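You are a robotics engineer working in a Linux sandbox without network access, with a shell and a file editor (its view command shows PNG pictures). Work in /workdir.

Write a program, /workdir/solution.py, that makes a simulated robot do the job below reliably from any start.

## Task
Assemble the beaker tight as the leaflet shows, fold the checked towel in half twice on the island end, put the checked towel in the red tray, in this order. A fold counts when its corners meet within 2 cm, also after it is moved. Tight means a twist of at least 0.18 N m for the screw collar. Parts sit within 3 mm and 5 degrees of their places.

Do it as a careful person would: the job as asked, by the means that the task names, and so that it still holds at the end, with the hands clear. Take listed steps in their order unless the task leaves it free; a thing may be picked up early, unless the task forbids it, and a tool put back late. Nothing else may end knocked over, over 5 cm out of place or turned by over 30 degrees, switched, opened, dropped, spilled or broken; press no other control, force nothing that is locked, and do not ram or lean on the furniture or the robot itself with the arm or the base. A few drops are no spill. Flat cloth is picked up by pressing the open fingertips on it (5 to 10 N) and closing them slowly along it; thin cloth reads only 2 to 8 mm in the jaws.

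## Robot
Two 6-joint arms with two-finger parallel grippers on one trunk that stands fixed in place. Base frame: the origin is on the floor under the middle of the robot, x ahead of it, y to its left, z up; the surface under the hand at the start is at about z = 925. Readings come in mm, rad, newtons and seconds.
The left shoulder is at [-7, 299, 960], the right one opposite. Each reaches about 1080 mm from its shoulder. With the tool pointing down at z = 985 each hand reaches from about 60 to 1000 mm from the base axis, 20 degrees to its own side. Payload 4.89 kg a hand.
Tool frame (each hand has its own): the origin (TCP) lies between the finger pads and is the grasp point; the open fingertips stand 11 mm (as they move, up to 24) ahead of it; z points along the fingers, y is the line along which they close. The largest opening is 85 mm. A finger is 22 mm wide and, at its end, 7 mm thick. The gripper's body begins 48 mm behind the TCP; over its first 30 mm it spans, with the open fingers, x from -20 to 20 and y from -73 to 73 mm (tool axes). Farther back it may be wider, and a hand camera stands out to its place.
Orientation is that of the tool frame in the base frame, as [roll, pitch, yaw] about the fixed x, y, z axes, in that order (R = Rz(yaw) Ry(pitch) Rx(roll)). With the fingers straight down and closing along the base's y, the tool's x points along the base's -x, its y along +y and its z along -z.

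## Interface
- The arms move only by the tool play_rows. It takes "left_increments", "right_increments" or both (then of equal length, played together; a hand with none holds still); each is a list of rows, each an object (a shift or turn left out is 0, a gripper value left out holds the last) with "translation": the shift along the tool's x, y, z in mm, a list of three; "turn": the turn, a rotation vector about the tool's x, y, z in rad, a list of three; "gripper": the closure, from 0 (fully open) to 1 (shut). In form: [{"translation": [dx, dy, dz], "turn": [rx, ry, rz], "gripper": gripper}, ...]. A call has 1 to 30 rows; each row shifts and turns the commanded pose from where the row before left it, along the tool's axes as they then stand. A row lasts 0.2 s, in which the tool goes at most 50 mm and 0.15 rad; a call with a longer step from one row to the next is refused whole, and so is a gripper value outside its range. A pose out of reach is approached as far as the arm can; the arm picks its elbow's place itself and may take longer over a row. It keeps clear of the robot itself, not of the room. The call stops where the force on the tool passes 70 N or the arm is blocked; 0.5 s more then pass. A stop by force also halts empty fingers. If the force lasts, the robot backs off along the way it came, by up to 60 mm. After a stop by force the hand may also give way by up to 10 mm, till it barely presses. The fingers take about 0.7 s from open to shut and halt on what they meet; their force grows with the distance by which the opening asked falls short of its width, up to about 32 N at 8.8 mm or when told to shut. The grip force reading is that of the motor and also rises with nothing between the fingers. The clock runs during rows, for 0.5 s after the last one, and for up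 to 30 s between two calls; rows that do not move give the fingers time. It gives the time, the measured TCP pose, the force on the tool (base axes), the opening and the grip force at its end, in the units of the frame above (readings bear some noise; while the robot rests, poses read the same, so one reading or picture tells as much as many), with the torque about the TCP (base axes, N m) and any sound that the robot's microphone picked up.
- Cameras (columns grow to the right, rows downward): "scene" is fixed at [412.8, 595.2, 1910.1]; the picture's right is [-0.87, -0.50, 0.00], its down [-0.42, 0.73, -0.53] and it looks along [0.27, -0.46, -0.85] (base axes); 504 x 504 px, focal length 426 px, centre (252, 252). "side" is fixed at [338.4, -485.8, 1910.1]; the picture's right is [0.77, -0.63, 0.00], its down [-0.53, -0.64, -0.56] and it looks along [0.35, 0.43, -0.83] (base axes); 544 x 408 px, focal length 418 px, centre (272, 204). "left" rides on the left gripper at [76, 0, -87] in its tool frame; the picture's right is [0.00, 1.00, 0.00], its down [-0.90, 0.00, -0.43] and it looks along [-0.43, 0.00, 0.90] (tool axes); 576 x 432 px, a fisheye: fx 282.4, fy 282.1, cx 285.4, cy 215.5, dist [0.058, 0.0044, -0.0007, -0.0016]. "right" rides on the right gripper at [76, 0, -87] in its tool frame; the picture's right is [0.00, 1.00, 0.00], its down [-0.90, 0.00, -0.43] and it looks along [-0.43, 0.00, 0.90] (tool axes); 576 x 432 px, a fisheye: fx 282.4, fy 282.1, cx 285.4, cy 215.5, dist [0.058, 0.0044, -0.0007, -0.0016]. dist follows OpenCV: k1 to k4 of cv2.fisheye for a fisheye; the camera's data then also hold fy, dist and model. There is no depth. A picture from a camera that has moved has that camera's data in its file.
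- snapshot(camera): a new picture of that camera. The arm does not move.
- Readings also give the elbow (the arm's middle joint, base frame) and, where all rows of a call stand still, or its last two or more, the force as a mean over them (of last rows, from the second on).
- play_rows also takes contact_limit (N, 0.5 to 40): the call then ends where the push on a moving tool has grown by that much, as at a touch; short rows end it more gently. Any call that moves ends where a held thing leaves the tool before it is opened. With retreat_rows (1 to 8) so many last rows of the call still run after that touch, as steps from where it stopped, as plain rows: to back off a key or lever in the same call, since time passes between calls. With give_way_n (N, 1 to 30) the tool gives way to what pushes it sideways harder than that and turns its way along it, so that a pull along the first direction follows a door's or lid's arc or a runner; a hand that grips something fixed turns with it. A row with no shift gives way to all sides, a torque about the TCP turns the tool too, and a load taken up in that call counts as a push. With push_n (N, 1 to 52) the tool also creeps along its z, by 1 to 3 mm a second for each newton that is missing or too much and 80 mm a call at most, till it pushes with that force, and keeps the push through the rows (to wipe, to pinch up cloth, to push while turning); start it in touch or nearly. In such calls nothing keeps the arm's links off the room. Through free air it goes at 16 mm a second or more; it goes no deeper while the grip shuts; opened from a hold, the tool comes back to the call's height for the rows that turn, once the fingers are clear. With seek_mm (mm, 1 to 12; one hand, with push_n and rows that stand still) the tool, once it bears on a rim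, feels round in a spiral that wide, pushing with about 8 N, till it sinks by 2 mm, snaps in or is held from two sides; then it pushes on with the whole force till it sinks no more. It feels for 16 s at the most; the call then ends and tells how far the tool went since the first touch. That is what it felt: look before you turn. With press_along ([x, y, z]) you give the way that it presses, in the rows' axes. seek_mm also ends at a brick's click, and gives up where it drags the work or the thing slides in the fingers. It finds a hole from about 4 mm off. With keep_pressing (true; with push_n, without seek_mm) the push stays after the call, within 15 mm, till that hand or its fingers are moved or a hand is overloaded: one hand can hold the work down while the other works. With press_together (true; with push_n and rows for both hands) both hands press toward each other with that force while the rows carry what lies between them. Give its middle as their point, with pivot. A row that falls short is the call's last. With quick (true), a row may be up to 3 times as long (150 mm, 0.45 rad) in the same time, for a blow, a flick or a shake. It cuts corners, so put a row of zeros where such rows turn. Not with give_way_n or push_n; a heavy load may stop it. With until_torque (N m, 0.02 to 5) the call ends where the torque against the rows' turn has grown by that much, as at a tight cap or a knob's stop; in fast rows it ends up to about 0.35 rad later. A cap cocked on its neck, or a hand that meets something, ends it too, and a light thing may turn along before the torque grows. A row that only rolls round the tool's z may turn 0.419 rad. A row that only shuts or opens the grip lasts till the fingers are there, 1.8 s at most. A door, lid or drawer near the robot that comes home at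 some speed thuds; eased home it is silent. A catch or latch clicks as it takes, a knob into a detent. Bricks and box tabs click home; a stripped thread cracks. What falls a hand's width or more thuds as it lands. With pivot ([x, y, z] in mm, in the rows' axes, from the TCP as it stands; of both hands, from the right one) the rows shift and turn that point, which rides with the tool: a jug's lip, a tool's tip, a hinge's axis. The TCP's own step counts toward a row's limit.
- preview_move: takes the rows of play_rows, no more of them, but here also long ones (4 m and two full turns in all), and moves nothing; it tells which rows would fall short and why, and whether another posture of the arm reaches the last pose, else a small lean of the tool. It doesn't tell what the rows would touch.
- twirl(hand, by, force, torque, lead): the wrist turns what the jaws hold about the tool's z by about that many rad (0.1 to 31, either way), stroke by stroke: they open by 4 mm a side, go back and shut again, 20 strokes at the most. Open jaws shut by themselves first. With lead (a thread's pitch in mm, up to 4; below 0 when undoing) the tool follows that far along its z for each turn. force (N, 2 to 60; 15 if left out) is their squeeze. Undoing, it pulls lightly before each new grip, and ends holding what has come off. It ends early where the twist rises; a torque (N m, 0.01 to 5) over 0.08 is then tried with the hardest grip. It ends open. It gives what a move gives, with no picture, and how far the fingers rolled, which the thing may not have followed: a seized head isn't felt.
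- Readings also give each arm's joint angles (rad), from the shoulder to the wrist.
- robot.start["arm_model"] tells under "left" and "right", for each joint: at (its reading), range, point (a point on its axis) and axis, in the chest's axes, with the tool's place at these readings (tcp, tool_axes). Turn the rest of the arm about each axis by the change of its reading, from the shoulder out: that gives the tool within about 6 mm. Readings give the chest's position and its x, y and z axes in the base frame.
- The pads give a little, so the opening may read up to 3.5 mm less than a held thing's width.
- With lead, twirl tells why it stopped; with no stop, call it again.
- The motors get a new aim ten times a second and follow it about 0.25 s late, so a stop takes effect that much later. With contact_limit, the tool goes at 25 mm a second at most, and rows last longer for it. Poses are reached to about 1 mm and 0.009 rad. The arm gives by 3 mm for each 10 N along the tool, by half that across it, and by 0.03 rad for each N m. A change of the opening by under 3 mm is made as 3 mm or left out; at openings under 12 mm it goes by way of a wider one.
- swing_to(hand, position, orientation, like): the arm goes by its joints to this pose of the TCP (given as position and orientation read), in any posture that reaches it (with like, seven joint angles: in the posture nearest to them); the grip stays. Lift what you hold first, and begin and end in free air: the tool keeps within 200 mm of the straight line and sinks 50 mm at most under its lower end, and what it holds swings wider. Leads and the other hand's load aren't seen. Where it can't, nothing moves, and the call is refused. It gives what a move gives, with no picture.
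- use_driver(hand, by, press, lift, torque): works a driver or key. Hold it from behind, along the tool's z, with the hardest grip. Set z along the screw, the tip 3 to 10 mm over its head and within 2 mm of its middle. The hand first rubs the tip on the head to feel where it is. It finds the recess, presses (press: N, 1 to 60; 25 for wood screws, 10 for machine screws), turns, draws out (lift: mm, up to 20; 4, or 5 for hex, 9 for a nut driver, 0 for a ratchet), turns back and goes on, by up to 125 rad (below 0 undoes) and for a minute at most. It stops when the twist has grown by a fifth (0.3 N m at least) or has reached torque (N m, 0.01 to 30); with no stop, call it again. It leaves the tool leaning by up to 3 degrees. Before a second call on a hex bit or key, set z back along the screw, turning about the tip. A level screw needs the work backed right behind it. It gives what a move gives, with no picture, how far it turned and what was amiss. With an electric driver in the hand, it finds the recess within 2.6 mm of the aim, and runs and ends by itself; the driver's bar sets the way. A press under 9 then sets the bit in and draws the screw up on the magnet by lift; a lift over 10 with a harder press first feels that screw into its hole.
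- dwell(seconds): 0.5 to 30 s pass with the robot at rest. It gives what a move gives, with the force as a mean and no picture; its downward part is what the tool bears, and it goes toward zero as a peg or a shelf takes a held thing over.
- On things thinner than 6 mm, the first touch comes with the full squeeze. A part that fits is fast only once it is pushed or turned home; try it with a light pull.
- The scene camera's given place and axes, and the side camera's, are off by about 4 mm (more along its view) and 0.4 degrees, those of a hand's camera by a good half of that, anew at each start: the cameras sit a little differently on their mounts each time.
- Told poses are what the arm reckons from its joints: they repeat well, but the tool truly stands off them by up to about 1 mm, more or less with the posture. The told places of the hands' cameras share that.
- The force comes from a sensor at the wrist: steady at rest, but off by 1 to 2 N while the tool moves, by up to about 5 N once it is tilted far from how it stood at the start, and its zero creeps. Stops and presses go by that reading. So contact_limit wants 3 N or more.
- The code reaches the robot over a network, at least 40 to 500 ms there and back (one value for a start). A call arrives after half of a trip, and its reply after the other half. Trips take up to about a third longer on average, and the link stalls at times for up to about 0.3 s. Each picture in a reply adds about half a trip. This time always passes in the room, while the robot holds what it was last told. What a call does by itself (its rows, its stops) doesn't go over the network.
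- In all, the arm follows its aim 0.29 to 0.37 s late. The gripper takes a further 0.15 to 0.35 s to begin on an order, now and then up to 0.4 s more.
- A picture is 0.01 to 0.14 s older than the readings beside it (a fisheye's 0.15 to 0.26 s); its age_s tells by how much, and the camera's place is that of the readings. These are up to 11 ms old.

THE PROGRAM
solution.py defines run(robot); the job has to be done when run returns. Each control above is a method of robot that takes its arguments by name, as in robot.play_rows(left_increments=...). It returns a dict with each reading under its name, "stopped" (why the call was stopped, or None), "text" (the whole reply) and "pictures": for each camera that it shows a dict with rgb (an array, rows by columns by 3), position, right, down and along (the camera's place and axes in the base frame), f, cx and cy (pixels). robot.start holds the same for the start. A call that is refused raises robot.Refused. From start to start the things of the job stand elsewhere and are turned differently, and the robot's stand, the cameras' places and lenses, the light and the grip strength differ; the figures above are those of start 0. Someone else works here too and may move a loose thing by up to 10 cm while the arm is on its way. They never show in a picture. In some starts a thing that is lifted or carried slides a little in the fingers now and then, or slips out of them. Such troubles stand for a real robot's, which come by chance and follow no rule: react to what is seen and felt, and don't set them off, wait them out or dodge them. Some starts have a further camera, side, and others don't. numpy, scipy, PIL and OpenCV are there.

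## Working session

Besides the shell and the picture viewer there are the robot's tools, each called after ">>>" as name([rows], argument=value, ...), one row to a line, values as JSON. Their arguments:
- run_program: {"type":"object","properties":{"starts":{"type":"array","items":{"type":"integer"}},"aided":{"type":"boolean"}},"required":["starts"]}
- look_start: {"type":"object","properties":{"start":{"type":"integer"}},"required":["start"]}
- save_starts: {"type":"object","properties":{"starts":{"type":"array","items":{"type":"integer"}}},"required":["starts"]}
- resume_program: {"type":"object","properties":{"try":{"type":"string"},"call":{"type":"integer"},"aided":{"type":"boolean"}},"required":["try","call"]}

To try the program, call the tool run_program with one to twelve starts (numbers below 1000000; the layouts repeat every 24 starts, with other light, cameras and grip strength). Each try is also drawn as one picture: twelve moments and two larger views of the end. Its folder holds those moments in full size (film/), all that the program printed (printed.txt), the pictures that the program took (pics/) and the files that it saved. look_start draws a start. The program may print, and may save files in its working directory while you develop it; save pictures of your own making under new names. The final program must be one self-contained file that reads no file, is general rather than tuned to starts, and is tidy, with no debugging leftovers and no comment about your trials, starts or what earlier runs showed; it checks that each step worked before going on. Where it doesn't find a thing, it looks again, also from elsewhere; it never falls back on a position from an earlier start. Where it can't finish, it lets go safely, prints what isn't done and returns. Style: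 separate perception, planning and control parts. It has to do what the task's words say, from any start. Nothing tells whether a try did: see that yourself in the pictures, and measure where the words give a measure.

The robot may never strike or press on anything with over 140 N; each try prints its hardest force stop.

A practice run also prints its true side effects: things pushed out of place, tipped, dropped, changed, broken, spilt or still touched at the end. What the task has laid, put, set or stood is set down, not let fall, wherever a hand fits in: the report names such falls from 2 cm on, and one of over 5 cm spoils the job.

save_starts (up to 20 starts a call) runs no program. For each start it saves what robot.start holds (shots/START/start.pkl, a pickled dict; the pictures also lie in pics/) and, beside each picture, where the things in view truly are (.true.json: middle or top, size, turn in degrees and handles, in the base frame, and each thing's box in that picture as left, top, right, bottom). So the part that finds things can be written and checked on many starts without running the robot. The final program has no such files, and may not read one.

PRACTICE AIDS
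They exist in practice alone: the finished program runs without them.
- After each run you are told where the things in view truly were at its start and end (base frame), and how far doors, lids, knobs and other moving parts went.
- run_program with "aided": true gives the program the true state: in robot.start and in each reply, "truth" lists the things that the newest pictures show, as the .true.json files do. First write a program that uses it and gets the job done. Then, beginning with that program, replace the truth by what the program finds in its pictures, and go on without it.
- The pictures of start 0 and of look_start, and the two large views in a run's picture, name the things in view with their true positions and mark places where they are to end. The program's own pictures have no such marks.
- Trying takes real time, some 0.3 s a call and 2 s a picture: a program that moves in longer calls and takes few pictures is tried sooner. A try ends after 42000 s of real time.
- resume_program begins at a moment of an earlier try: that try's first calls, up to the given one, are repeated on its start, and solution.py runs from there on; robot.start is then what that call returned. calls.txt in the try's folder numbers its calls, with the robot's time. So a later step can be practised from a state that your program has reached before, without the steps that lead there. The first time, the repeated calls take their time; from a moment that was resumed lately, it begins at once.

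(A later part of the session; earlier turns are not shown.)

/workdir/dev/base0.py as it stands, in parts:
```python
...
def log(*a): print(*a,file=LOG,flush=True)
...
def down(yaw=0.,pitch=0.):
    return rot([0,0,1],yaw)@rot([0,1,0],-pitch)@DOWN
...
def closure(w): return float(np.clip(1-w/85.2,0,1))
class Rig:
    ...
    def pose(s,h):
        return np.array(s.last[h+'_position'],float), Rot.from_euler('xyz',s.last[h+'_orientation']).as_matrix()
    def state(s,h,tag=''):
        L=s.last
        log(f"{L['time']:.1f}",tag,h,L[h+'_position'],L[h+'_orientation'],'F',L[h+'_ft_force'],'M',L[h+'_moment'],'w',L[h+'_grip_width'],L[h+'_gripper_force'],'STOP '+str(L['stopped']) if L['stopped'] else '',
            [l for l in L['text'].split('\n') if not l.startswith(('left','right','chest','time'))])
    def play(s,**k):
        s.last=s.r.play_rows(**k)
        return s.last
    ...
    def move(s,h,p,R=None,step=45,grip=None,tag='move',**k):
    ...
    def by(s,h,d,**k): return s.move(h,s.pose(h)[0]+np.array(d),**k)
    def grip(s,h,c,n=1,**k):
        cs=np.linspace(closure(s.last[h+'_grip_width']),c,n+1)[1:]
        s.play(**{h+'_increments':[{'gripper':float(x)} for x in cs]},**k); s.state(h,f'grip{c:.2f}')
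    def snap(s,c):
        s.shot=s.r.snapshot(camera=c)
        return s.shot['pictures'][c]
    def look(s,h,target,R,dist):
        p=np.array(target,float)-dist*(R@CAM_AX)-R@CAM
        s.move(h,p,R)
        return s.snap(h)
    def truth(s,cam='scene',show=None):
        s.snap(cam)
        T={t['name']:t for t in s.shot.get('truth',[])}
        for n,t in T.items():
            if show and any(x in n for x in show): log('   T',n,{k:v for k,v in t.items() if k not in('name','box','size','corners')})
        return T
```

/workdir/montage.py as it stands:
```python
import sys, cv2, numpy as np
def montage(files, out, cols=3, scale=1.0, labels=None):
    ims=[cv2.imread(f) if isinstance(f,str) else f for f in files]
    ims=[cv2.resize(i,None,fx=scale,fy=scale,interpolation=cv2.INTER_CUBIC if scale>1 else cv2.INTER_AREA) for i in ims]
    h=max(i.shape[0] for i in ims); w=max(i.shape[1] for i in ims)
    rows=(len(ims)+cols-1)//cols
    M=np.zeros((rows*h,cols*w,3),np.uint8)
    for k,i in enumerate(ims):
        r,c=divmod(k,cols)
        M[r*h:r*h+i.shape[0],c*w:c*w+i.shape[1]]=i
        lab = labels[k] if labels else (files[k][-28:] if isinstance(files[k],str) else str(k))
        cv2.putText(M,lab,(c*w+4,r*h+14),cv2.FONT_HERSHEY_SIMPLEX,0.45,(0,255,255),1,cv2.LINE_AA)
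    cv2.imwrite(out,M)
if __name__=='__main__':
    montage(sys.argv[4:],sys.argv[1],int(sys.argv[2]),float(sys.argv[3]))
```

View /workdir/v/m1.png

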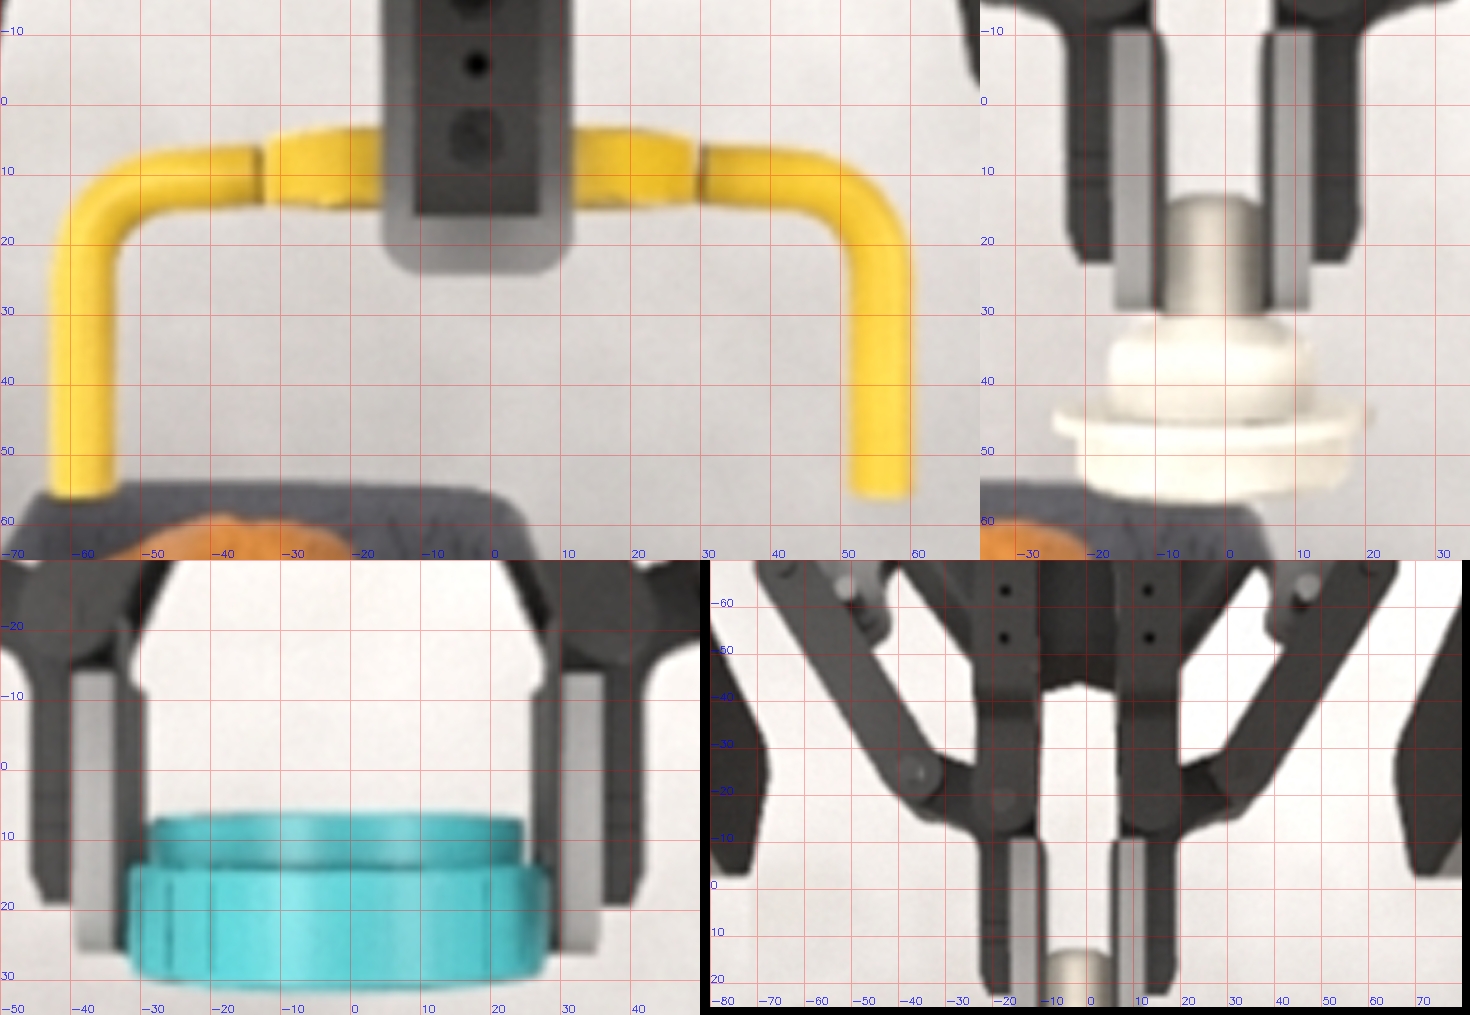

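>>> resume_program(try="runs/006_start1", call=55, aided=true)

```text
start 1: the program ran to its end; ended at 93 s after 16 calls; force stops 0; side effects: du collar is still touched; picture: runs/007_start1/film.png
truly, at the start (base frame, mm): beaker cup middle [633.0, -244.0, 990.0], turned -81.0 degrees; handle ring middle [885.0, -337.0, 970.0], turned -91.0 degrees; spout middle [777.0, -244.0, 957.0], turned -126.0 degrees; screw collar middle [641.0, -393.0, 948.0], turned 57.0 degrees; spout cover middle [766.0, -412.0, 959.0], turned -13.0 degrees; checked towel middle [726.0, 17.0, 926.0], its own corners [[574.0, 220.0, 926.0], [579.0, -192.0, 926.0], [879.0, -188.0, 926.0], [871.0, 224.0, 926.0]], 100% lying open; island end top [690.0, -113.0, 925.0], turned -90.0 degrees; tray top [693.0, 371.0, 929.0], turned -90.0 degrees
truly, at the end (base frame, mm): beaker cup middle [634.0, -243.0, 990.0], turned -83.0 degrees; handle ring middle [634.0, -243.0, 1004.0], turned 176.0 degrees; spout middle [634.0, -243.0, 1056.0], turned -126.0 degrees; screw collar middle [634.0, -243.0, 1045.0], turned -109.0 degrees; spout cover middle [767.0, -412.0, 959.0], turned -13.0 degrees; checked towel middle [726.0, 17.0, 926.0], its own corners [[574.0, 220.0, 926.0], [579.0, -192.0, 926.0], [879.0, -188.0, 926.0], [871.0, 224.0, 926.0]], 100% lying open; island end top [690.0, -113.0, 925.0], turned -90.0 degrees; tray top [693.0, 371.0, 929.0], turned -90.0 degrees; drying board middle [780.0, -336.0, 957.0], turned -91.0 degrees; orange t-shirt middle [711.0, -589.0, 955.0], its own corners (two of the hem, then the upper outer ends) [[679.0, -600.0, 934.0], [705.0, -607.0, 926.0], [769.0, -675.0, 926.0], [684.0, -489.0, 927.0]], the middle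 of its top edge [755.0, -572.0, 927.0], 21% lying open
```

```bash
cd /workdir && r=runs/007_start1; cut -c1-400 $r/log.txt; python3 - <<'EOF'
import cv2,glob
from montage import montage
fs=sorted(glob.glob('runs/007_start1/pics/*_left.png'))
print(fs)
ims=[cv2.rotate(cv2.imread(f),cv2.ROTATE_180)[90:340,190:390] for f in (fs[-8],fs[-7],fs[-1])]
montage(ims,'v/m1.png',3,2.3)
EOF
```

```text
81.7 move[ 633.  -102.4 1085.1] left [633.0, -101.4, 1085.7] [3.14, 0.955, 1.571] F [-0.9, 1.5, -2.5] M [-0.4, -0.12, 0.14] w 85.1 0.0  []
84.0 push right [632.9, -243.3, 1058.1] [-3.14, 0.002, -3.142] F [-1.6, -0.6, 13.3] M [-0.02, -0.04, 0.0] w 58.0 37.8  []
   T beaker cup {'centre': [633.0, -243.0, 990.0], 'yaw': -82.0, 'tilt': 0, 'foot_top_z': [937.0, 1044.0]}
   T handle ring {'centre': [633.0, -243.0, 1004.0], 'yaw': 178.0, 'tilt': 0, 'foot_top_z': [977.0, 1032.0]}
   T spout {'centre': [634.0, -243.0, 1056.0], 'yaw': -124.0, 'tilt': 0, 'foot_top_z': [1036.0, 1076.0]}
   T screw collar {'centre': [633.0, -243.0, 1046.0], 'yaw': 56.0, 'tilt': 0, 'foot_top_z': [1036.0, 1057.0]}
   T spout cover {'centre': [767.0, -412.0, 959.0], 'yaw': -13.0, 'tilt': 0, 'foot_top_z': [937.0, 981.0]}
85.6 turn right [632.9, -243.4, 1057.9] [-3.14, 0.002, 2.662] F [-0.9, -0.2, 10.4] M [-0.03, 0.04, 0.04] w 58.0 37.9  []
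   T beaker cup {'centre': [633.0, -243.0, 990.0], 'yaw': -82.0, 'tilt': 0, 'foot_top_z': [937.0, 1044.0]}
   T screw collar {'centre': [633.0, -243.0, 1046.0], 'yaw': 29.0, 'tilt': 0, 'foot_top_z': [1035.0, 1057.0]}
87.1 turn right [632.9, -243.2, 1057.7] [-3.138, 0.003, 2.187] F [-1.4, -0.5, 10.6] M [0.03, 0.1, 0.04] w 58.0 38.1  []
   T beaker cup {'centre': [633.0, -243.0, 990.0], 'yaw': -82.0, 'tilt': 0, 'foot_top_z': [937.0, 1044.0]}
   T screw collar {'centre': [633.0, -243.0, 1046.0], 'yaw': 1.0, 'tilt': 0, 'foot_top_z': [1035.0, 1057.0]}
88.7 turn right [632.5, -243.7, 1057.6] [3.14, 0.002, 1.707] F [-1.1, -0.4, 11.3] M [0.04, 0.12, 0.02] w 58.0 37.8  []
   T beaker cup {'centre': [633.0, -243.0, 990.0], 'yaw': -83.0, 'tilt': 0, 'foot_top_z': [937.0, 1044.0]}
   T screw collar {'centre': [633.0, -243.0, 1046.0], 'yaw': -26.0, 'tilt': 0, 'foot_top_z': [1035.0, 1057.0]}
90.2 turn right [632.6, -243.6, 1057.4] [3.142, 0.0, 1.225] F [-0.9, -0.3, 11.2] M [0.03, 0.06, 0.04] w 58.0 37.8  []
   T beaker cup {'centre': [633.0, -243.0, 990.0], 'yaw': -83.0, 'tilt': 0, 'foot_top_z': [937.0, 1044.0]}
   T screw collar {'centre': [633.0, -243.0, 1045.0], 'yaw': -54.0, 'tilt': 0, 'foot_top_z': [1035.0, 1056.0]}
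91.8 turn right [632.5, -243.5, 1057.1] [3.14, -0.003, 0.743] F [-1.3, -0.2, 12.9] M [-0.02, 0.09, 0.03] w 58.0 37.3  []
   T beaker cup {'centre': [633.0, -243.0, 990.0], 'yaw': -83.0, 'tilt': 0, 'foot_top_z': [937.0, 1044.0]}
   T screw collar {'centre': [633.0, -243.0, 1045.0], 'yaw': -81.0, 'tilt': 0, 'foot_top_z': [1034.0, 1056.0]}
93.4 turn right [633.0, -243.2, 1056.6] [-3.139, -0.002, 0.263] F [-2.0, -1.1, 13.1] M [0.09, -0.01, 0.05] w 58.0 37.9  []
   T beaker cup {'centre': [634.0, -243.0, 990.0], 'yaw': -83.0, 'tilt': 0, 'foot_top_z': [937.0, 1044.0]}
   T screw collar {'centre': [634.0, -243.0, 1045.0], 'yaw': -109.0, 'tilt': 0, 'foot_top_z': [1034.0, 1056.0]}
['runs/007_start1/pics/070_left.png', 'runs/007_start1/pics/072_left.png', 'runs/007_start1/pics/075_left.png', 'runs/007_start1/pics/077_left.png', 'runs/007_start1/pics/079_left.png', 'runs/007_start1/pics/081_left.png', 'runs/007_start1/pics/084_left.png', 'runs/007_start1/pics/086_left.png']
```

View /workdir/v/m1.png

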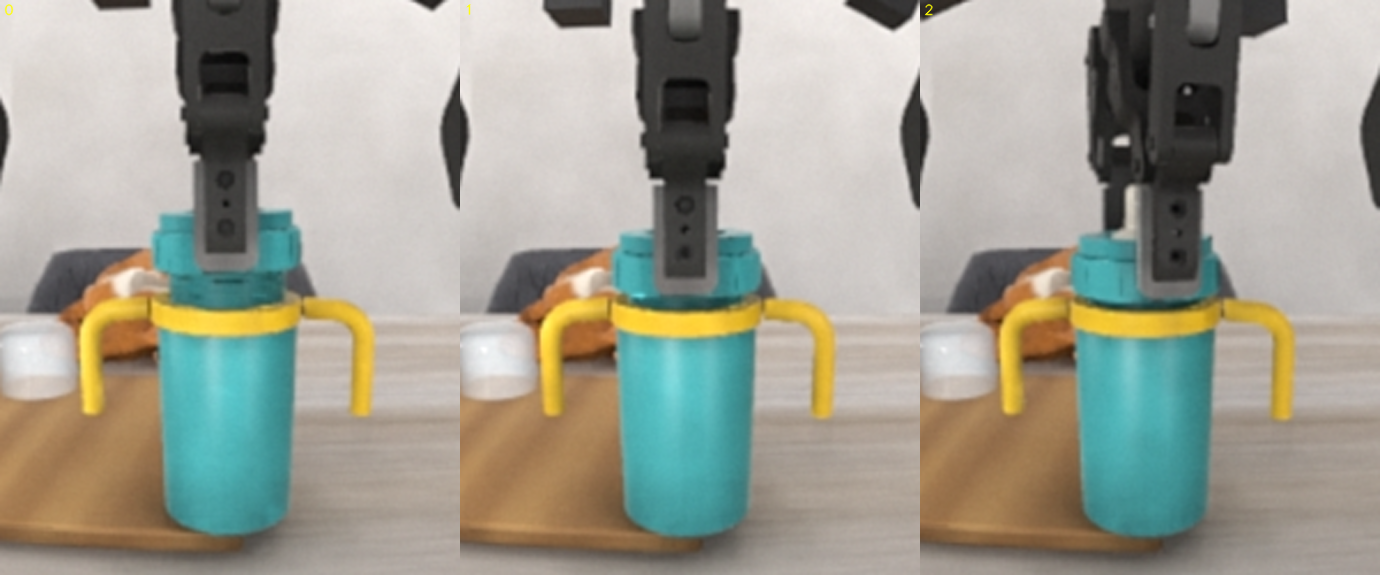

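```bash
cd /workdir && tail -2 runs/007_start1/calls.txt; cat dev/base0.py > solution.py; cat >> solution.py <<'EOF'
ALL=['cup','ring','spout','collar']
def run(robot):
    g=Rig(robot); h='right'
    for k in range(2):
        g.grip(h,0.15)
        p,R=g.pose(h)
        g.move(h,p+[0,0,0.0],down(-1.0)); g.move(h,p,down(1.5))
        g.grip(h,1.0)
        g.play(right_increments=[{}]*4,push_n=15); g.state(h,'push')
        for i in range(6):
            g.play(right_increments=[{'turn':[0,0,0.1]}]*6+[{}]*3,push_n=15,until_torque=0.35); g.state(h,'turn'); g.truth('left',['cup','collar'])
            if g.last['stopped']: return
EOF
```

```text
70 93.4 s play_rows
71 93.4 s snapshot
```

>>> resume_program(try="runs/007_start1", call=70, aided=true)

```text
start 1: the program ran to its end; ended at 150 s after 34 calls; force stops 0; side effects: du collar is still touched; picture: runs/008_start1/film.png
truly, at the start (base frame, mm): beaker cup middle [633.0, -244.0, 990.0], turned -81.0 degrees; handle ring middle [885.0, -337.0, 970.0], turned -91.0 degrees; spout middle [777.0, -244.0, 957.0], turned -126.0 degrees; screw collar middle [641.0, -393.0, 948.0], turned 57.0 degrees; spout cover middle [766.0, -412.0, 959.0], turned -13.0 degrees; checked towel middle [726.0, 17.0, 926.0], its own corners [[574.0, 220.0, 926.0], [579.0, -192.0, 926.0], [879.0, -188.0, 926.0], [871.0, 224.0, 926.0]], 100% lying open; island end top [690.0, -113.0, 925.0], turned -90.0 degrees; tray top [693.0, 371.0, 929.0], turned -90.0 degrees
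truly, at the end (base frame, mm): beaker cup middle [634.0, -243.0, 990.0], turned -113.0 degrees; handle ring middle [634.0, -243.0, 1004.0], turned 147.0 degrees; spout middle [633.0, -243.0, 1056.0], turned -156.0 degrees; screw collar middle [634.0, -243.0, 1042.0], turned -164.0 degrees; spout cover middle [767.0, -413.0, 959.0], turned -13.0 degrees; checked towel middle [726.0, 17.0, 926.0], its own corners [[574.0, 220.0, 926.0], [579.0, -192.0, 926.0], [879.0, -188.0, 926.0], [871.0, 224.0, 926.0]], 100% lying open; island end top [690.0, -113.0, 925.0], turned -90.0 degrees; tray top [693.0, 371.0, 929.0], turned -90.0 degrees; drying board middle [780.0, -336.0, 957.0], turned -91.0 degrees; orange t-shirt middle [711.0, -589.0, 955.0], its own corners (two of the hem, then the upper outer ends) [[679.0, -600.0, 934.0], [705.0, -607.0, 926.0], [769.0, -675.0, 926.0], [684.0, -489.0, 927.0]], the middle of its top edge [755.0, -572.0, 927.0], 21% lying open
```

```bash
cd /workdir && r=runs/008_start1; cut -c1-300 $r/log.txt | sed "s/'centre': //; s/'foot_top_z': //"
```

```text
95.0 grip0.15 right [633.1, -243.2, 1056.8] [-3.14, 0.0, 0.262] F [-0.3, -0.7, 0.0] M [0.09, -0.04, 0.02] w 72.8 0.0  []
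98.5 move[ 633.1 -243.2 1056.8] right [633.2, -243.3, 1051.6] [-3.141, -0.002, 2.141] F [-0.2, -0.5, 0.6] M [0.05, -0.04, 0.0] w 72.8 0.1  []
102.8 move[ 633.1 -243.2 1056.8] right [633.1, -243.5, 1056.5] [-3.138, -0.004, -1.646] F [0.0, -0.5, -0.1] M [0.06, 0.01, 0.0] w 72.8 0.0  []
104.6 grip1.00 right [633.1, -243.5, 1056.6] [-3.14, -0.004, -1.644] F [-0.2, -0.5, 0.0] M [0.06, -0.02, 0.01] w 56.0 37.8  []
106.1 push right [633.0, -243.4, 1056.5] [-3.136, -0.005, -1.644] F [-1.7, -0.6, 14.5] M [0.04, 0.13, 0.0] w 56.0 37.6  []
108.5 turn right [632.9, -243.3, 1056.2] [-3.135, 0.0, -2.239] F [-1.9, -0.3, 14.8] M [-0.03, 0.16, 0.0] w 56.0 37.1  []
   T beaker cup {[634.0, -243.0, 990.0], 'yaw': -84.0, 'tilt': 0, [937.0, 1044.0]}
   T screw collar {[634.0, -243.0, 1045.0], 'yaw': -143.0, 'tilt': 0, [1034.0, 1056.0]}
111.1 turn right [633.2, -243.1, 1055.9] [-3.138, 0.002, -2.842] F [-1.3, -0.9, 14.7] M [0.07, 0.16, 0.02] w 56.0 37.5  []
   T beaker cup {[634.0, -243.0, 990.0], 'yaw': -84.0, 'tilt': 0, [937.0, 1044.0]}
   T screw collar {[634.0, -243.0, 1044.0], 'yaw': -177.0, 'tilt': 0, [1033.0, 1055.0]}
113.7 turn right [633.5, -243.1, 1055.6] [3.141, 0.002, 2.841] F [-1.7, 0.6, 14.9] M [0.08, 0.25, 0.02] w 56.0 37.0  []
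   T beaker cup {[635.0, -243.0, 990.0], 'yaw': -85.0, 'tilt': 0, [937.0, 1044.0]}
   T screw collar {[634.0, -243.0, 1044.0], 'yaw': 148.0, 'tilt': 0, [1033.0, 1055.0]}
116.2 turn right [633.4, -242.6, 1055.4] [3.14, 0.005, 2.239] F [-0.5, 0.5, 14.9] M [0.2, 0.14, 0.0] w 56.0 37.9  []
   T beaker cup {[635.0, -243.0, 990.0], 'yaw': -85.0, 'tilt': 0, [937.0, 1044.0]}
   T screw collar {[634.0, -243.0, 1044.0], 'yaw': 114.0, 'tilt': 1, [1033.0, 1055.0]}
118.8 turn right [633.7, -242.9, 1055.1] [3.138, 0.0, 1.639] F [-0.1, 1.4, 14.5] M [0.17, 0.02, 0.0] w 56.0 37.3  []
   T beaker cup {[635.0, -243.0, 990.0], 'yaw': -85.0, 'tilt': 0, [937.0, 1044.0]}
   T screw collar {[634.0, -243.0, 1044.0], 'yaw': 79.0, 'tilt': 0, [1033.0, 1055.0]}
121.3 turn right [633.8, -243.0, 1054.7] [3.138, -0.004, 1.038] F [0.4, 0.0, 14.2] M [0.11, -0.04, 0.01] w 56.0 37.3  []
   T beaker cup {[635.0, -243.0, 990.0], 'yaw': -86.0, 'tilt': 0, [937.0, 1044.0]}
   T screw collar {[634.0, -243.0, 1043.0], 'yaw': 45.0, 'tilt': 0, [1032.0, 1054.0]}
123.0 grip0.15 right [633.8, -243.1, 1054.9] [3.138, -0.004, 1.038] F [0.0, 0.1, -0.1] M [-0.02, 0.01, 0.0] w 72.0 0.0  []
125.3 move[ 633.8 -243.1 1054.9] right [633.3, -243.6, 1047.3] [-3.129, 0.004, 2.141] F [0.1, -0.3, 0.2] M [0.05, 0.03, 0.02] w 72.0 0.0  []
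129.6 move[ 633.8 -243.1 1054.9] right [633.0, -243.2, 1054.6] [-3.141, 0.004, -1.639] F [0.0, -0.3, 0.0] M [0.04, 0.01, 0.01] w 72.0 0.1  []
131.8 grip1.00 right [633.0, -243.2, 1054.9] [-3.141, 0.004, -1.639] F [0.2, -0.3, -0.3] M [0.05, 0.03, 0.01] w 56.8 37.8  []
133.3 push right [633.5, -243.6, 1053.4] [-3.135, 0.003, -1.639] F [0.5, 0.8, 13.1] M [-0.01, 0.0, 0.0] w 56.3 35.7  []
135.7 turn right [633.7, -243.6, 1053.0] [-3.138, 0.007, -2.237] F [-0.2, -0.1, 14.3] M [0.17, -0.14, 0.01] w 56.3 35.8  []
   T beaker cup {[635.0, -243.0, 990.0], 'yaw': -86.0, 'tilt': 0, [937.0, 1044.0]}
   T screw collar {[634.0, -243.0, 1043.0], 'yaw': 8.0, 'tilt': 0, [1032.0, 1054.0]}
138.3 turn right [633.7, -243.7, 1052.5] [-3.14, 0.009, -2.838] F [0.7, 0.3, 14.2] M [0.12, -0.02, 0.02] w 56.3 36.4  []
   T beaker cup {[634.0, -243.0, 990.0], 'yaw': -87.0, 'tilt': 0, [937.0, 1044.0]}
   T screw collar {[634.0, -243.0, 1043.0], 'yaw': -26.0, 'tilt': 0, [1032.0, 1054.0]}
140.8 turn right [633.7, -243.7, 1052.2] [3.14, 0.007, 2.84] F [-0.7, -1.5, 16.1] M [-0.24, 0.06, 0.01] w 56.3 35.2  []
   T beaker cup {[635.0, -243.0, 990.0], 'yaw': -87.0, 'tilt': 0, [937.0, 1044.0]}
   T screw collar {[634.0, -243.0, 1042.0], 'yaw': -61.0, 'tilt': 0, [1031.0, 1053.0]}
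143.4 turn right [633.8, -243.9, 1052.0] [3.136, 0.004, 2.247] F [-0.3, -0.1, 14.0] M [-0.1, -0.02, 0.02] w 56.3 35.6  []
   T beaker cup {[635.0, -243.0, 990.0], 'yaw': -87.0, 'tilt': 0, [937.0, 1044.0]}
   T screw collar {[634.0, -244.0, 1042.0], 'yaw': -95.0, 'tilt': 0, [1031.0, 1053.0]}
145.9 turn right [633.7, -243.5, 1051.9] [3.133, 0.0, 1.646] F [0.0, 0.5, 13.7] M [0.05, 0.07, 0.09] w 56.3 36.1  []
   T beaker cup {[635.0, -243.0, 990.0], 'yaw': -88.0, 'tilt': 0, [937.0, 1044.0]}
   T screw collar {[634.0, -243.0, 1042.0], 'yaw': -130.0, 'tilt': 1, [1031.0, 1053.0]}
149.7 turn right [633.1, -243.3, 1051.6] [3.136, -0.005, 1.047] F [-2.4, -0.9, 16.7] M [0.07, 0.14, 0.02] w 56.3 35.8  []
   T beaker cup {[634.0, -243.0, 990.0], 'yaw': -113.0, 'tilt': 0, [937.0, 1044.0]}
   T screw collar {[634.0, -243.0, 1042.0], 'yaw': -164.0, 'tilt': 0, [1031.0, 1053.0]}
```

```bash
cd /workdir && tail -4 runs/008_start1/calls.txt; cat dev/base0.py > solution.py; cat >> solution.py <<'EOF'
ALL=['cup','ring','spout','collar']
def run(robot):
    g=Rig(robot); h='right'
    g.play(right_increments=[{}]*8,push_n=35); g.state(h,'push')
    for i in range(8):
        g.play(right_increments=[{'turn':[0,0,0.025]}]*3,push_n=35); g.state(h,'turn'); g.truth('left',['cup','collar'])
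    g.play(right_increments=[{'turn':[0,0,0.025]}]*20,push_n=35,until_torque=0.25); g.state(h,'turn'); g.truth('left',['cup','collar'])
    g.grip(h,0.15)
    g.by(h,[0,0,60]); g.move(h,[766,-412,1100],down(0),grip=0); g.snap(h); g.move(h,[767,-413,972],step=20); g.grip(h,1.0); g.by(h,[0,0,170])
    g.move(h,[634,-243,1140],down(0)); g.snap(h); g.snap('left')
    g.move(h,[634,-243,1060],step=3,contact_limit=4); g.truth('left',['cup','cover'])
    for f in (6,10,15,20,30,40):
        g.play(right_increments=[{}]*6,push_n=f); g.state(h,f'push{f}'); g.truth('left',['cover'])
    g.grip(h,0.0); g.by(h,[0,0,70]); g.truth('left',ALL); g.snap(h)
EOF
```

```text
101 145.9 s play_rows
102 146.0 s snapshot
103 149.7 s play_rows
104 149.9 s snapshot
```

>>> resume_program(try="runs/008_start1", call=101, aided=true)

```text
start 1: the program ran to its end; ended at 194 s after 47 calls; force stops 0; side effects: none; picture: runs/009_start1/film.png
truly, at the start (base frame, mm): beaker cup middle [633.0, -244.0, 990.0], turned -81.0 degrees; handle ring middle [885.0, -337.0, 970.0], turned -91.0 degrees; spout middle [777.0, -244.0, 957.0], turned -126.0 degrees; screw collar middle [641.0, -393.0, 948.0], turned 57.0 degrees; spout cover middle [766.0, -412.0, 959.0], turned -13.0 degrees; checked towel middle [726.0, 17.0, 926.0], its own corners [[574.0, 220.0, 926.0], [579.0, -192.0, 926.0], [879.0, -188.0, 926.0], [871.0, 224.0, 926.0]], 100% lying open; island end top [690.0, -113.0, 925.0], turned -90.0 degrees; tray top [693.0, 371.0, 929.0], turned -90.0 degrees
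truly, at the end (base frame, mm): beaker cup middle [636.0, -243.0, 990.0], turned -111.0 degrees; handle ring middle [635.0, -243.0, 1005.0], turned 135.0 degrees; spout middle [635.0, -242.0, 1056.0], turned -156.0 degrees; screw collar middle [636.0, -243.0, 1042.0], turned -165.0 degrees; spout cover middle [636.0, -243.0, 1068.0], turned -15.0 degrees; checked towel middle [726.0, 17.0, 926.0], its own corners [[574.0, 220.0, 926.0], [579.0, -192.0, 926.0], [879.0, -188.0, 926.0], [871.0, 224.0, 926.0]], 100% lying open; island end top [690.0, -113.0, 925.0], turned -90.0 degrees; tray top [693.0, 371.0, 929.0], turned -90.0 degrees; drying board middle [780.0, -336.0, 957.0], turned -91.0 degrees; orange t-shirt middle [711.0, -589.0, 955.0], its own corners (two of the hem, then the upper outer ends) [[679.0, -600.0, 934.0], [705.0, -607.0, 926.0], [769.0, -675.0, 926.0], [684.0, -489.0, 927.0]], the middle of its top edge [755.0, -572.0, 927.0], 21% lying open
```

```bash
cd /workdir && r=runs/009_start1; cut -c1-330 $r/log.txt | sed "s/'centre': //; s/'foot_top_z': //" | grep -v -E "T (spout|handle ring) \{"; python3 - <<'EOF'
import cv2,glob
from montage import montage
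fs=sorted(glob.glob('runs/009_start1/pics/*_left.png'))
fr=sorted(glob.glob('runs/009_start1/pics/*_right.png'))
ims=[cv2.rotate(cv2.imread(f),cv2.ROTATE_180)[30:330,190:390] for f in (fs[-9],fs[-8],fs[-1])]+[cv2.imread(f)[100:400,186:386] for f in fr[-2:]]
montage(ims,'v/m1.png',5,1.55)
EOF
```

```text
148.2 push right [633.8, -243.5, 1050.4] [3.131, -0.005, 1.644] F [-1.5, -0.6, 34.8] M [0.07, 0.24, 0.02] w 56.0 35.9  []
149.4 turn right [633.8, -243.5, 1050.4] [3.133, -0.005, 1.572] F [-1.3, -0.9, 35.2] M [0.15, 0.22, 0.17] w 56.0 35.7  []
   T beaker cup {[635.0, -243.0, 990.0], 'yaw': -90.0, 'tilt': 0, [937.0, 1044.0]}
   T screw collar {[635.0, -243.0, 1042.0], 'yaw': -134.0, 'tilt': 0, [1031.0, 1053.0]}
150.9 turn right [633.8, -243.4, 1050.3] [3.133, -0.005, 1.501] F [-0.9, -3.3, 35.3] M [0.19, 0.17, 0.24] w 56.0 36.1  []
   T beaker cup {[635.0, -243.0, 990.0], 'yaw': -91.0, 'tilt': 0, [937.0, 1044.0]}
   T screw collar {[635.0, -243.0, 1042.0], 'yaw': -138.0, 'tilt': 0, [1031.0, 1053.0]}
152.3 turn right [633.6, -243.5, 1050.3] [3.133, -0.007, 1.431] F [-1.2, -0.7, 35.1] M [0.1, 0.31, 0.28] w 56.0 35.9  []
   T beaker cup {[635.0, -243.0, 990.0], 'yaw': -93.0, 'tilt': 0, [937.0, 1044.0]}
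   T screw collar {[634.0, -243.0, 1042.0], 'yaw': -142.0, 'tilt': 0, [1031.0, 1053.0]}
153.6 turn right [633.4, -243.6, 1050.3] [3.135, -0.007, 1.356] F [-2.0, -0.5, 35.0] M [0.07, 0.26, 0.28] w 56.0 36.2  []
   T beaker cup {[634.0, -244.0, 990.0], 'yaw': -96.0, 'tilt': 0, [937.0, 1044.0]}
   T screw collar {[634.0, -244.0, 1042.0], 'yaw': -147.0, 'tilt': 0, [1031.0, 1053.0]}
155.0 turn right [633.3, -243.5, 1050.3] [3.135, -0.007, 1.281] F [-2.4, -1.0, 35.4] M [0.15, 0.15, 0.32] w 56.0 35.7  []
   T beaker cup {[634.0, -243.0, 990.0], 'yaw': -99.0, 'tilt': 0, [937.0, 1044.0]}
   T screw collar {[634.0, -243.0, 1042.0], 'yaw': -151.0, 'tilt': 0, [1031.0, 1053.0]}
156.3 turn right [633.6, -243.5, 1050.2] [3.138, -0.005, 1.206] F [-3.5, -1.6, 35.7] M [0.11, 0.33, 0.29] w 56.0 35.6  []
   T beaker cup {[634.0, -243.0, 990.0], 'yaw': -102.0, 'tilt': 0, [937.0, 1044.0]}
   T screw collar {[634.0, -243.0, 1042.0], 'yaw': -155.0, 'tilt': 0, [1031.0, 1053.0]}
157.8 turn right [633.3, -243.0, 1050.2] [3.138, -0.005, 1.131] F [-4.7, -2.0, 35.4] M [0.12, 0.38, 0.32] w 56.0 35.7  []
   T beaker cup {[634.0, -243.0, 990.0], 'yaw': -106.0, 'tilt': 0, [937.0, 1044.0]}
   T screw collar {[634.0, -243.0, 1042.0], 'yaw': -160.0, 'tilt': 0, [1031.0, 1053.0]}
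159.1 turn right [633.4, -242.8, 1050.1] [3.136, -0.009, 1.054] F [-4.1, 1.0, 35.3] M [0.12, 0.2, 0.36] w 56.0 35.8  []
   T beaker cup {[634.0, -242.0, 990.0], 'yaw': -110.0, 'tilt': 0, [937.0, 1044.0]}
   T screw collar {[634.0, -242.0, 1042.0], 'yaw': -164.0, 'tilt': 0, [1031.0, 1053.0]}
160.3 turn right [634.3, -243.0, 1050.4] [3.138, -0.009, 1.033] F [-1.7, 0.4, 3.3] M [0.04, 0.09, -0.04] w 56.0 35.6 STOP stopped in row 3 (right hand): the torque grew by the amount asked; the commanded pose is now the measured one ['stopped in row 3 (right hand): the torque grew by the amount asked; the commanded pose is now t
   T beaker cup {[635.0, -243.0, 990.0], 'yaw': -111.0, 'tilt': 0, [937.0, 1044.0]}
   T screw collar {[635.0, -243.0, 1042.0], 'yaw': -165.0, 'tilt': 0, [1031.0, 1053.0]}
161.7 grip0.15 right [634.3, -243.0, 1049.4] [3.138, -0.009, 1.033] F [-0.2, -0.3, 0.5] M [0.04, -0.02, 0.01] w 72.5 0.0  []
162.7 move[ 634.3 -243.  1109.4] right [634.1, -242.9, 1109.6] [3.138, -0.009, 1.033] F [-0.1, -0.4, -0.1] M [0.06, -0.03, -0.01] w 72.5 0.1  []
166.6 move[ 766 -412 1100] right [766.3, -411.9, 1099.6] [3.14, -0.001, -3.138] F [-0.4, -0.4, 0.0] M [0.04, -0.05, 0.01] w 85.1 0.0  []
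168.7 move[ 767 -413  972] right [766.3, -413.5, 972.7] [3.14, 0.0, 3.141] F [-0.4, -0.7, 0.3] M [0.11, -0.05, 0.02] w 85.1 0.0  []
170.8 grip1.00 right [766.5, -413.3, 973.8] [-3.14, 0.002, 3.142] F [0.1, -0.5, 2.4] M [0.07, 0.0, 0.0] w 50.7 37.2  []
172.2 move[ 766.5 -413.3 1143.8] right [766.8, -413.3, 1142.4] [3.141, 0.0, 3.142] F [0.4, -0.3, -0.3] M [0.04, 0.04, 0.01] w 50.7 37.2  []
173.9 move[ 634 -243 1140] right [633.8, -243.9, 1139.0] [-3.14, 0.002, 3.142] F [-0.2, -0.8, 0.0] M [0.12, -0.01, 0.01] w 50.7 36.6  []
179.0 move[ 634 -243 1060] right [634.4, -243.0, 1082.9] [3.141, 0.002, 3.142] F [0.0, 0.0, 1.3] M [0.03, -0.05, 0.01] w 56.0 38.2 STOP stopped in row 22 (right hand): the force on the tool changed by as much as was asked; the commanded pose now lies on the row's line, as far along as the tool got ["stopped in row 22 (right hand
   T beaker cup {[635.0, -243.0, 990.0], 'yaw': -111.0, 'tilt': 0, [937.0, 1044.0]}
   T spout cover {[635.0, -243.0, 1069.0], 'yaw': -13.0, 'tilt': 0, [1047.0, 1091.0]}
181.0 push6 right [634.5, -242.9, 1082.7] [3.141, 0.003, 3.142] F [-0.6, -0.1, 6.8] M [0.0, -0.04, 0.0] w 56.0 38.1  []
   T spout cover {[635.0, -243.0, 1069.0], 'yaw': -13.0, 'tilt': 0, [1047.0, 1091.0]}
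182.9 push10 right [634.6, -243.0, 1082.6] [-3.141, 0.005, 3.142] F [-0.7, -0.4, 11.1] M [0.03, 0.0, 0.0] w 56.0 38.1  []
   T spout cover {[635.0, -243.0, 1069.0], 'yaw': -13.0, 'tilt': 0, [1047.0, 1091.0]}
184.9 push15 right [634.7, -242.9, 1082.4] [3.142, 0.007, -3.141] F [-0.6, -0.4, 14.8] M [0.04, 0.04, 0.0] w 56.0 37.3  []
   T spout cover {[635.0, -243.0, 1069.0], 'yaw': -13.0, 'tilt': 0, [1047.0, 1091.0]}
186.8 push20 right [634.7, -243.3, 1081.2] [3.14, 0.005, -3.142] F [-2.4, 0.8, 19.7] M [0.1, 0.1, 0.03] w 56.0 37.7  ['heard: snap']
   T spout cover {[635.0, -243.0, 1068.0], 'yaw': -13.0, 'tilt': 0, [1046.0, 1090.0]}
188.8 push30 right [634.7, -243.1, 1081.1] [3.142, 0.01, -3.142] F [-2.4, -1.0, 29.0] M [0.05, 0.03, 0.01] w 56.0 37.2  []
   T spout cover {[635.0, -243.0, 1068.0], 'yaw': -13.0, 'tilt': 0, [1046.0, 1090.0]}
190.7 push40 right [635.0, -243.0, 1074.4] [3.142, 0.016, -3.14] F [-1.0, -0.3, 34.3] M [0.07, 0.03, 0.06] w 56.3 37.9  []
   T spout cover {[635.0, -243.0, 1068.0], 'yaw': -15.0, 'tilt': 0, [1046.0, 1090.0]}
193.1 grip0.00 right [635.8, -242.7, 1074.9] [3.14, 0.012, 3.142] F [-0.6, -0.4, 0.0] M [0.04, -0.08, 0.01] w 85.1 0.1  []
194.2 move[ 635.8 -242.7 1144.9] right [635.1, -243.8, 1127.8] [-3.14, 0.005, 3.142] F [0.0, -0.5, -0.4] M [0.08, 0.02, 0.01] w 85.1 0.1  []
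   T beaker cup {[636.0, -243.0, 990.0], 'yaw': -111.0, 'tilt': 0, [937.0, 1044.0]}
   T screw collar {[636.0, -243.0, 1042.0], 'yaw': -165.0, 'tilt': 0, [1031.0, 1053.0]}
   T spout cover {[636.0, -243.0, 1068.0], 'yaw': -15.0, 'tilt': 0, [1046.0, 1090.0]}
```

View /workdir/v/m1.png

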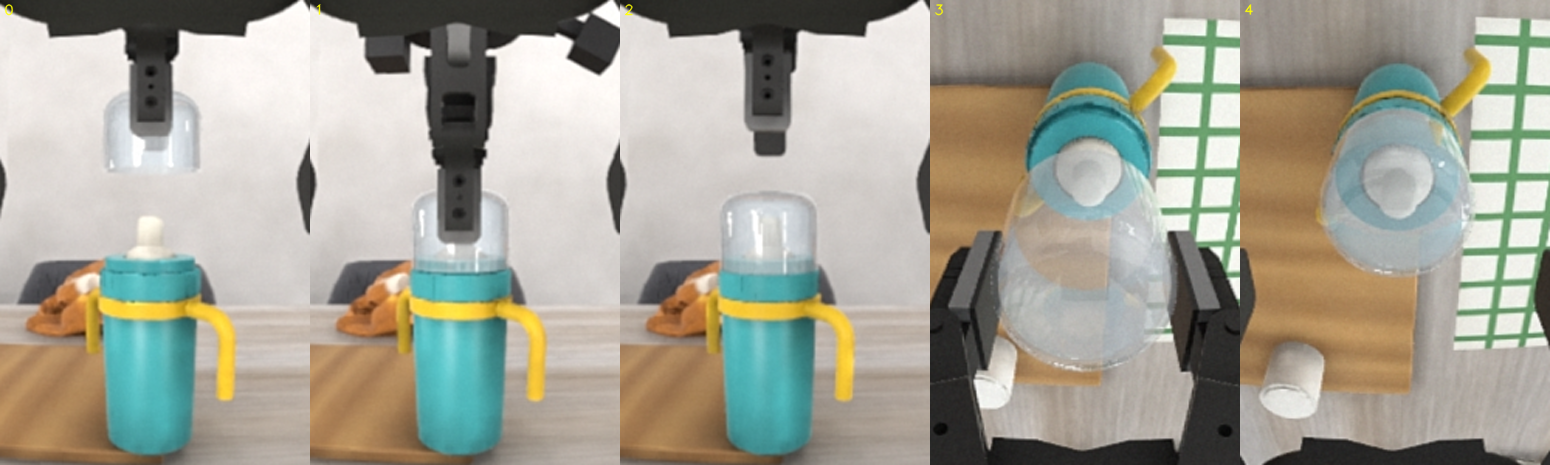

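```bash
cd /workdir
cat dev/base0.py > solution.py; cat >> solution.py <<'EOF'
def run(robot):
    g=Rig(robot); h='right'
    T=g.truth('scene',['towel'])
    g.move('left',[450,150,1150],down(-np.pi/2,0.5))
    def trial(p,yaw,w,obs):
        g.move(h,[p[0],p[1],1000],down(yaw),grip=closure(w))
        g.look('left',[p[0],p[1],950],down(obs,np.radians(45)),200)
        g.move(h,[p[0],p[1],955],down(yaw))
        g.move(h,[p[0],p[1],930],step=3,contact_limit=4)
        g.play(right_increments=[{}]*3+[{'gripper':float(c)} for c in np.linspace(closure(w),1,8)]+[{}]*3,push_n=7); g.state(h,'pinch'); g.snap('left')
        g.by(h,[0,0,50],step=10); g.truth('left',['towel']); g.snap(h)
        g.by(h,[0,0,-45],step=10); g.grip(h,0.6); g.by(h,[0,0,60]); g.truth('left',['towel'])
    trial([575,-119],np.pi/2,36,-np.pi/2)
    trial([556,-20],np.pi/2,36,-np.pi/2)
    trial([565,70],0,36,-np.pi/2)
EOF
```

```text
(no output)
```

>>> run_program(starts=[0], aided=true)

```text
start 0: the program ran to its end; ended at 69 s after 44 calls; force stops 2, the hardest at 83 N; side effects: none; picture: runs/010_start0/film.png
truly, at the start (base frame, mm): beaker cup middle [552.0, -256.0, 990.0], turned 13.0 degrees; handle ring middle [827.0, -219.0, 958.0], turned -179.0 degrees; spout middle [670.0, -317.0, 957.0], turned 119.0 degrees; screw collar middle [589.0, -374.0, 948.0], turned -77.0 degrees; spout cover middle [766.0, -387.0, 959.0], turned -73.0 degrees; checked towel middle [700.0, 63.0, 926.0], its own corners [[551.0, 267.0, 926.0], [550.0, -144.0, 926.0], [850.0, -144.0, 926.0], [848.0, 267.0, 926.0]], 100% lying open; island end top [640.0, -62.0, 925.0], turned -90.0 degrees; tray top [630.0, 393.0, 929.0], turned -87.0 degrees
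truly, at the end (base frame, mm): beaker cup middle [552.0, -256.0, 990.0], turned 13.0 degrees; handle ring middle [827.0, -219.0, 958.0], turned -179.0 degrees; spout middle [670.0, -317.0, 957.0], turned 119.0 degrees; screw collar middle [589.0, -374.0, 948.0], turned -77.0 degrees; spout cover middle [766.0, -387.0, 959.0], turned -73.0 degrees; checked towel middle [662.0, 41.0, 927.0], its own corners [[494.0, 209.0, 926.0], [513.0, -143.0, 926.0], [811.0, -163.0, 926.0], [789.0, 253.0, 926.0]], 93% lying open; island end top [640.0, -62.0, 925.0], turned -90.0 degrees; tray top [630.0, 393.0, 929.0], turned -87.0 degrees; red tray middle [630.0, 393.0, 942.0], turned -87.0 degrees; drying board middle [700.0, -283.0, 957.0], turned -90.0 degrees
```

```bash
cd /workdir && r=runs/010_start0; grep -E "pinch|STOP|  T |grip" $r/log.txt | cut -c1-260 | sed "s/'centre': //; s/'foot_top_z': //"; python3 - <<'EOF'
import cv2,glob
from montage import montage
fs=sorted(glob.glob('runs/010_start0/pics/*_left.png'))[1:]
ims=[cv2.rotate(cv2.imread(f),cv2.ROTATE_180)[80:320,170:410] for f in fs]
montage(ims,'v/m1.png',4,1.5)
EOF
```

```text
   T checked towel {[700.0, 63.0, 926.0], 'top_z': 939.0, 'own_corners': [[551.0, 267.0, 926.0], [550.0, -144.0, 926.0], [850.0, -144.0, 926.0], [848.0, 267.0, 926.0]], 'lies_open': 1.0}
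11.3 move[ 575 -119  930] right [575.0, -118.9, 950.0] [-3.14, -0.002, -1.571] F [-0.4, -0.7, 1.8] M [0.09, -0.04, 0.0] w 36.3 0.2 STOP stopped in row 4 (right hand): the force on the tool changed by as much as was asked; the commanded pose now lies on the row
20.3 pinch right [574.9, -118.5, 950.9] [3.141, 0.0, -1.569] F [-2.0, -0.5, 7.0] M [-0.03, -0.01, 0.01] w 0.0 7.5  []
21.6 move[ 574.9 -118.5 1000.9] right [574.6, -118.5, 973.3] [3.141, 0.0, -1.569] F [-0.2, -0.4, -0.2] M [0.05, -0.03, -0.01] w 0.0 7.1 STOP stopped in row 3 (right hand): the held thing left the tool; the commanded pose is now the measured one ['stopped in ro
   T checked towel {[698.0, 61.0, 926.0], 'top_z': 936.0, 'own_corners': [[551.0, 268.0, 926.0], [545.0, -141.0, 926.0], [841.0, -152.0, 926.0], [848.0, 267.0, 926.0]], 'lies_open': 1.0}
26.7 grip0.60 right [576.4, -118.5, 950.9] [-3.131, 0.002, -1.569] F [0.0, 0.2, 0.3] M [-0.02, 0.0, 0.0] w 33.9 0.0  []
   T checked towel {[692.0, 58.0, 926.0], 'top_z': 931.0, 'own_corners': [[551.0, 271.0, 926.0], [533.0, -142.0, 926.0], [831.0, -159.0, 926.0], [849.0, 260.0, 926.0]], 'lies_open': 1.0}
29.5 move[ 556  -20 1000] right [565.0, -44.5, 995.7] [3.112, 0.083, -1.56] F [0.7, -4.3, 0.0] M [0.17, 0.08, 0.11] w 36.9 0.1 STOP stopped in row 3 (left hand): the force on the tool passed its limit at 80 N (the readings are from after the stop) (hand on the
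33.5 move[556 -20 930] right [556.2, -20.3, 949.6] [3.141, 0.0, -1.569] F [-0.3, -0.2, 1.2] M [0.03, -0.06, -0.01] w 36.9 0.4 STOP stopped in row 4 (right hand): the force on the tool changed by as much as was asked; the commanded pose now lies on the row's li
38.2 pinch right [556.5, -20.0, 950.6] [-3.131, 0.0, -1.571] F [1.2, 0.1, 8.1] M [0.04, -0.08, 0.04] w 2.4 31.3  ['stops so far: 1, the hardest at 80 N']
   T checked towel {[675.0, 48.0, 932.0], 'top_z': 989.0, 'own_corners': [[526.0, 248.0, 926.0], [519.0, -105.0, 926.0], [810.0, -167.0, 926.0], [825.0, 251.0, 926.0]], 'lies_open': 0.93}
44.0 grip0.60 right [556.6, -20.1, 952.4] [-3.138, -0.005, -1.571] F [0.2, 0.0, 0.4] M [0.02, 0.01, 0.0] w 34.5 0.2  ['stops so far: 1, the hardest at 80 N']
   T checked towel {[675.0, 47.0, 927.0], 'top_z': 946.0, 'own_corners': [[526.0, 248.0, 926.0], [515.0, -130.0, 926.0], [810.0, -167.0, 926.0], [825.0, 251.0, 926.0]], 'lies_open': 0.96}
48.4 move[ 565   70 1000] right [560.0, 51.2, 1006.5] [3.025, 0.061, -2.972] F [0.4, 2.0, -0.4] M [-0.14, 0.0, 0.04] w 35.7 0.0 STOP stopped in row 12 (left hand): the force on the tool passed its limit at 83 N (the readings are from after the stop); the comma
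52.3 move[565  70 930] right [565.2, 69.5, 949.9] [3.141, -0.002, -3.136] F [-0.2, -0.6, 1.0] M [0.06, 0.01, 0.01] w 36.0 0.2 STOP stopped in row 4 (right hand): the force on the tool changed by as much as was asked; the commanded pose now lies on the row's li
61.9 pinch right [565.3, 70.5, 951.0] [-3.14, 0.003, 3.14] F [-1.3, -1.1, 7.6] M [0.03, 0.02, 0.01] w 8.7 14.3  ['stops so far: 2, the hardest at 83 N']
   T checked towel {[662.0, 42.0, 933.0], 'top_z': 986.0, 'own_corners': [[494.0, 208.0, 926.0], [511.0, -134.0, 926.0], [809.0, -163.0, 926.0], [789.0, 253.0, 926.0]], 'lies_open': 0.92}
67.4 grip0.60 right [565.2, 69.9, 952.7] [-3.14, 0.003, 3.14] F [-0.2, 0.3, -0.2] M [-0.03, -0.03, 0.0] w 33.9 0.1  ['stops so far: 2, the hardest at 83 N']
   T checked towel {[662.0, 41.0, 927.0], 'top_z': 945.0, 'own_corners': [[494.0, 209.0, 926.0], [513.0, -143.0, 926.0], [811.0, -163.0, 926.0], [789.0, 253.0, 926.0]], 'lies_open': 0.93}
```

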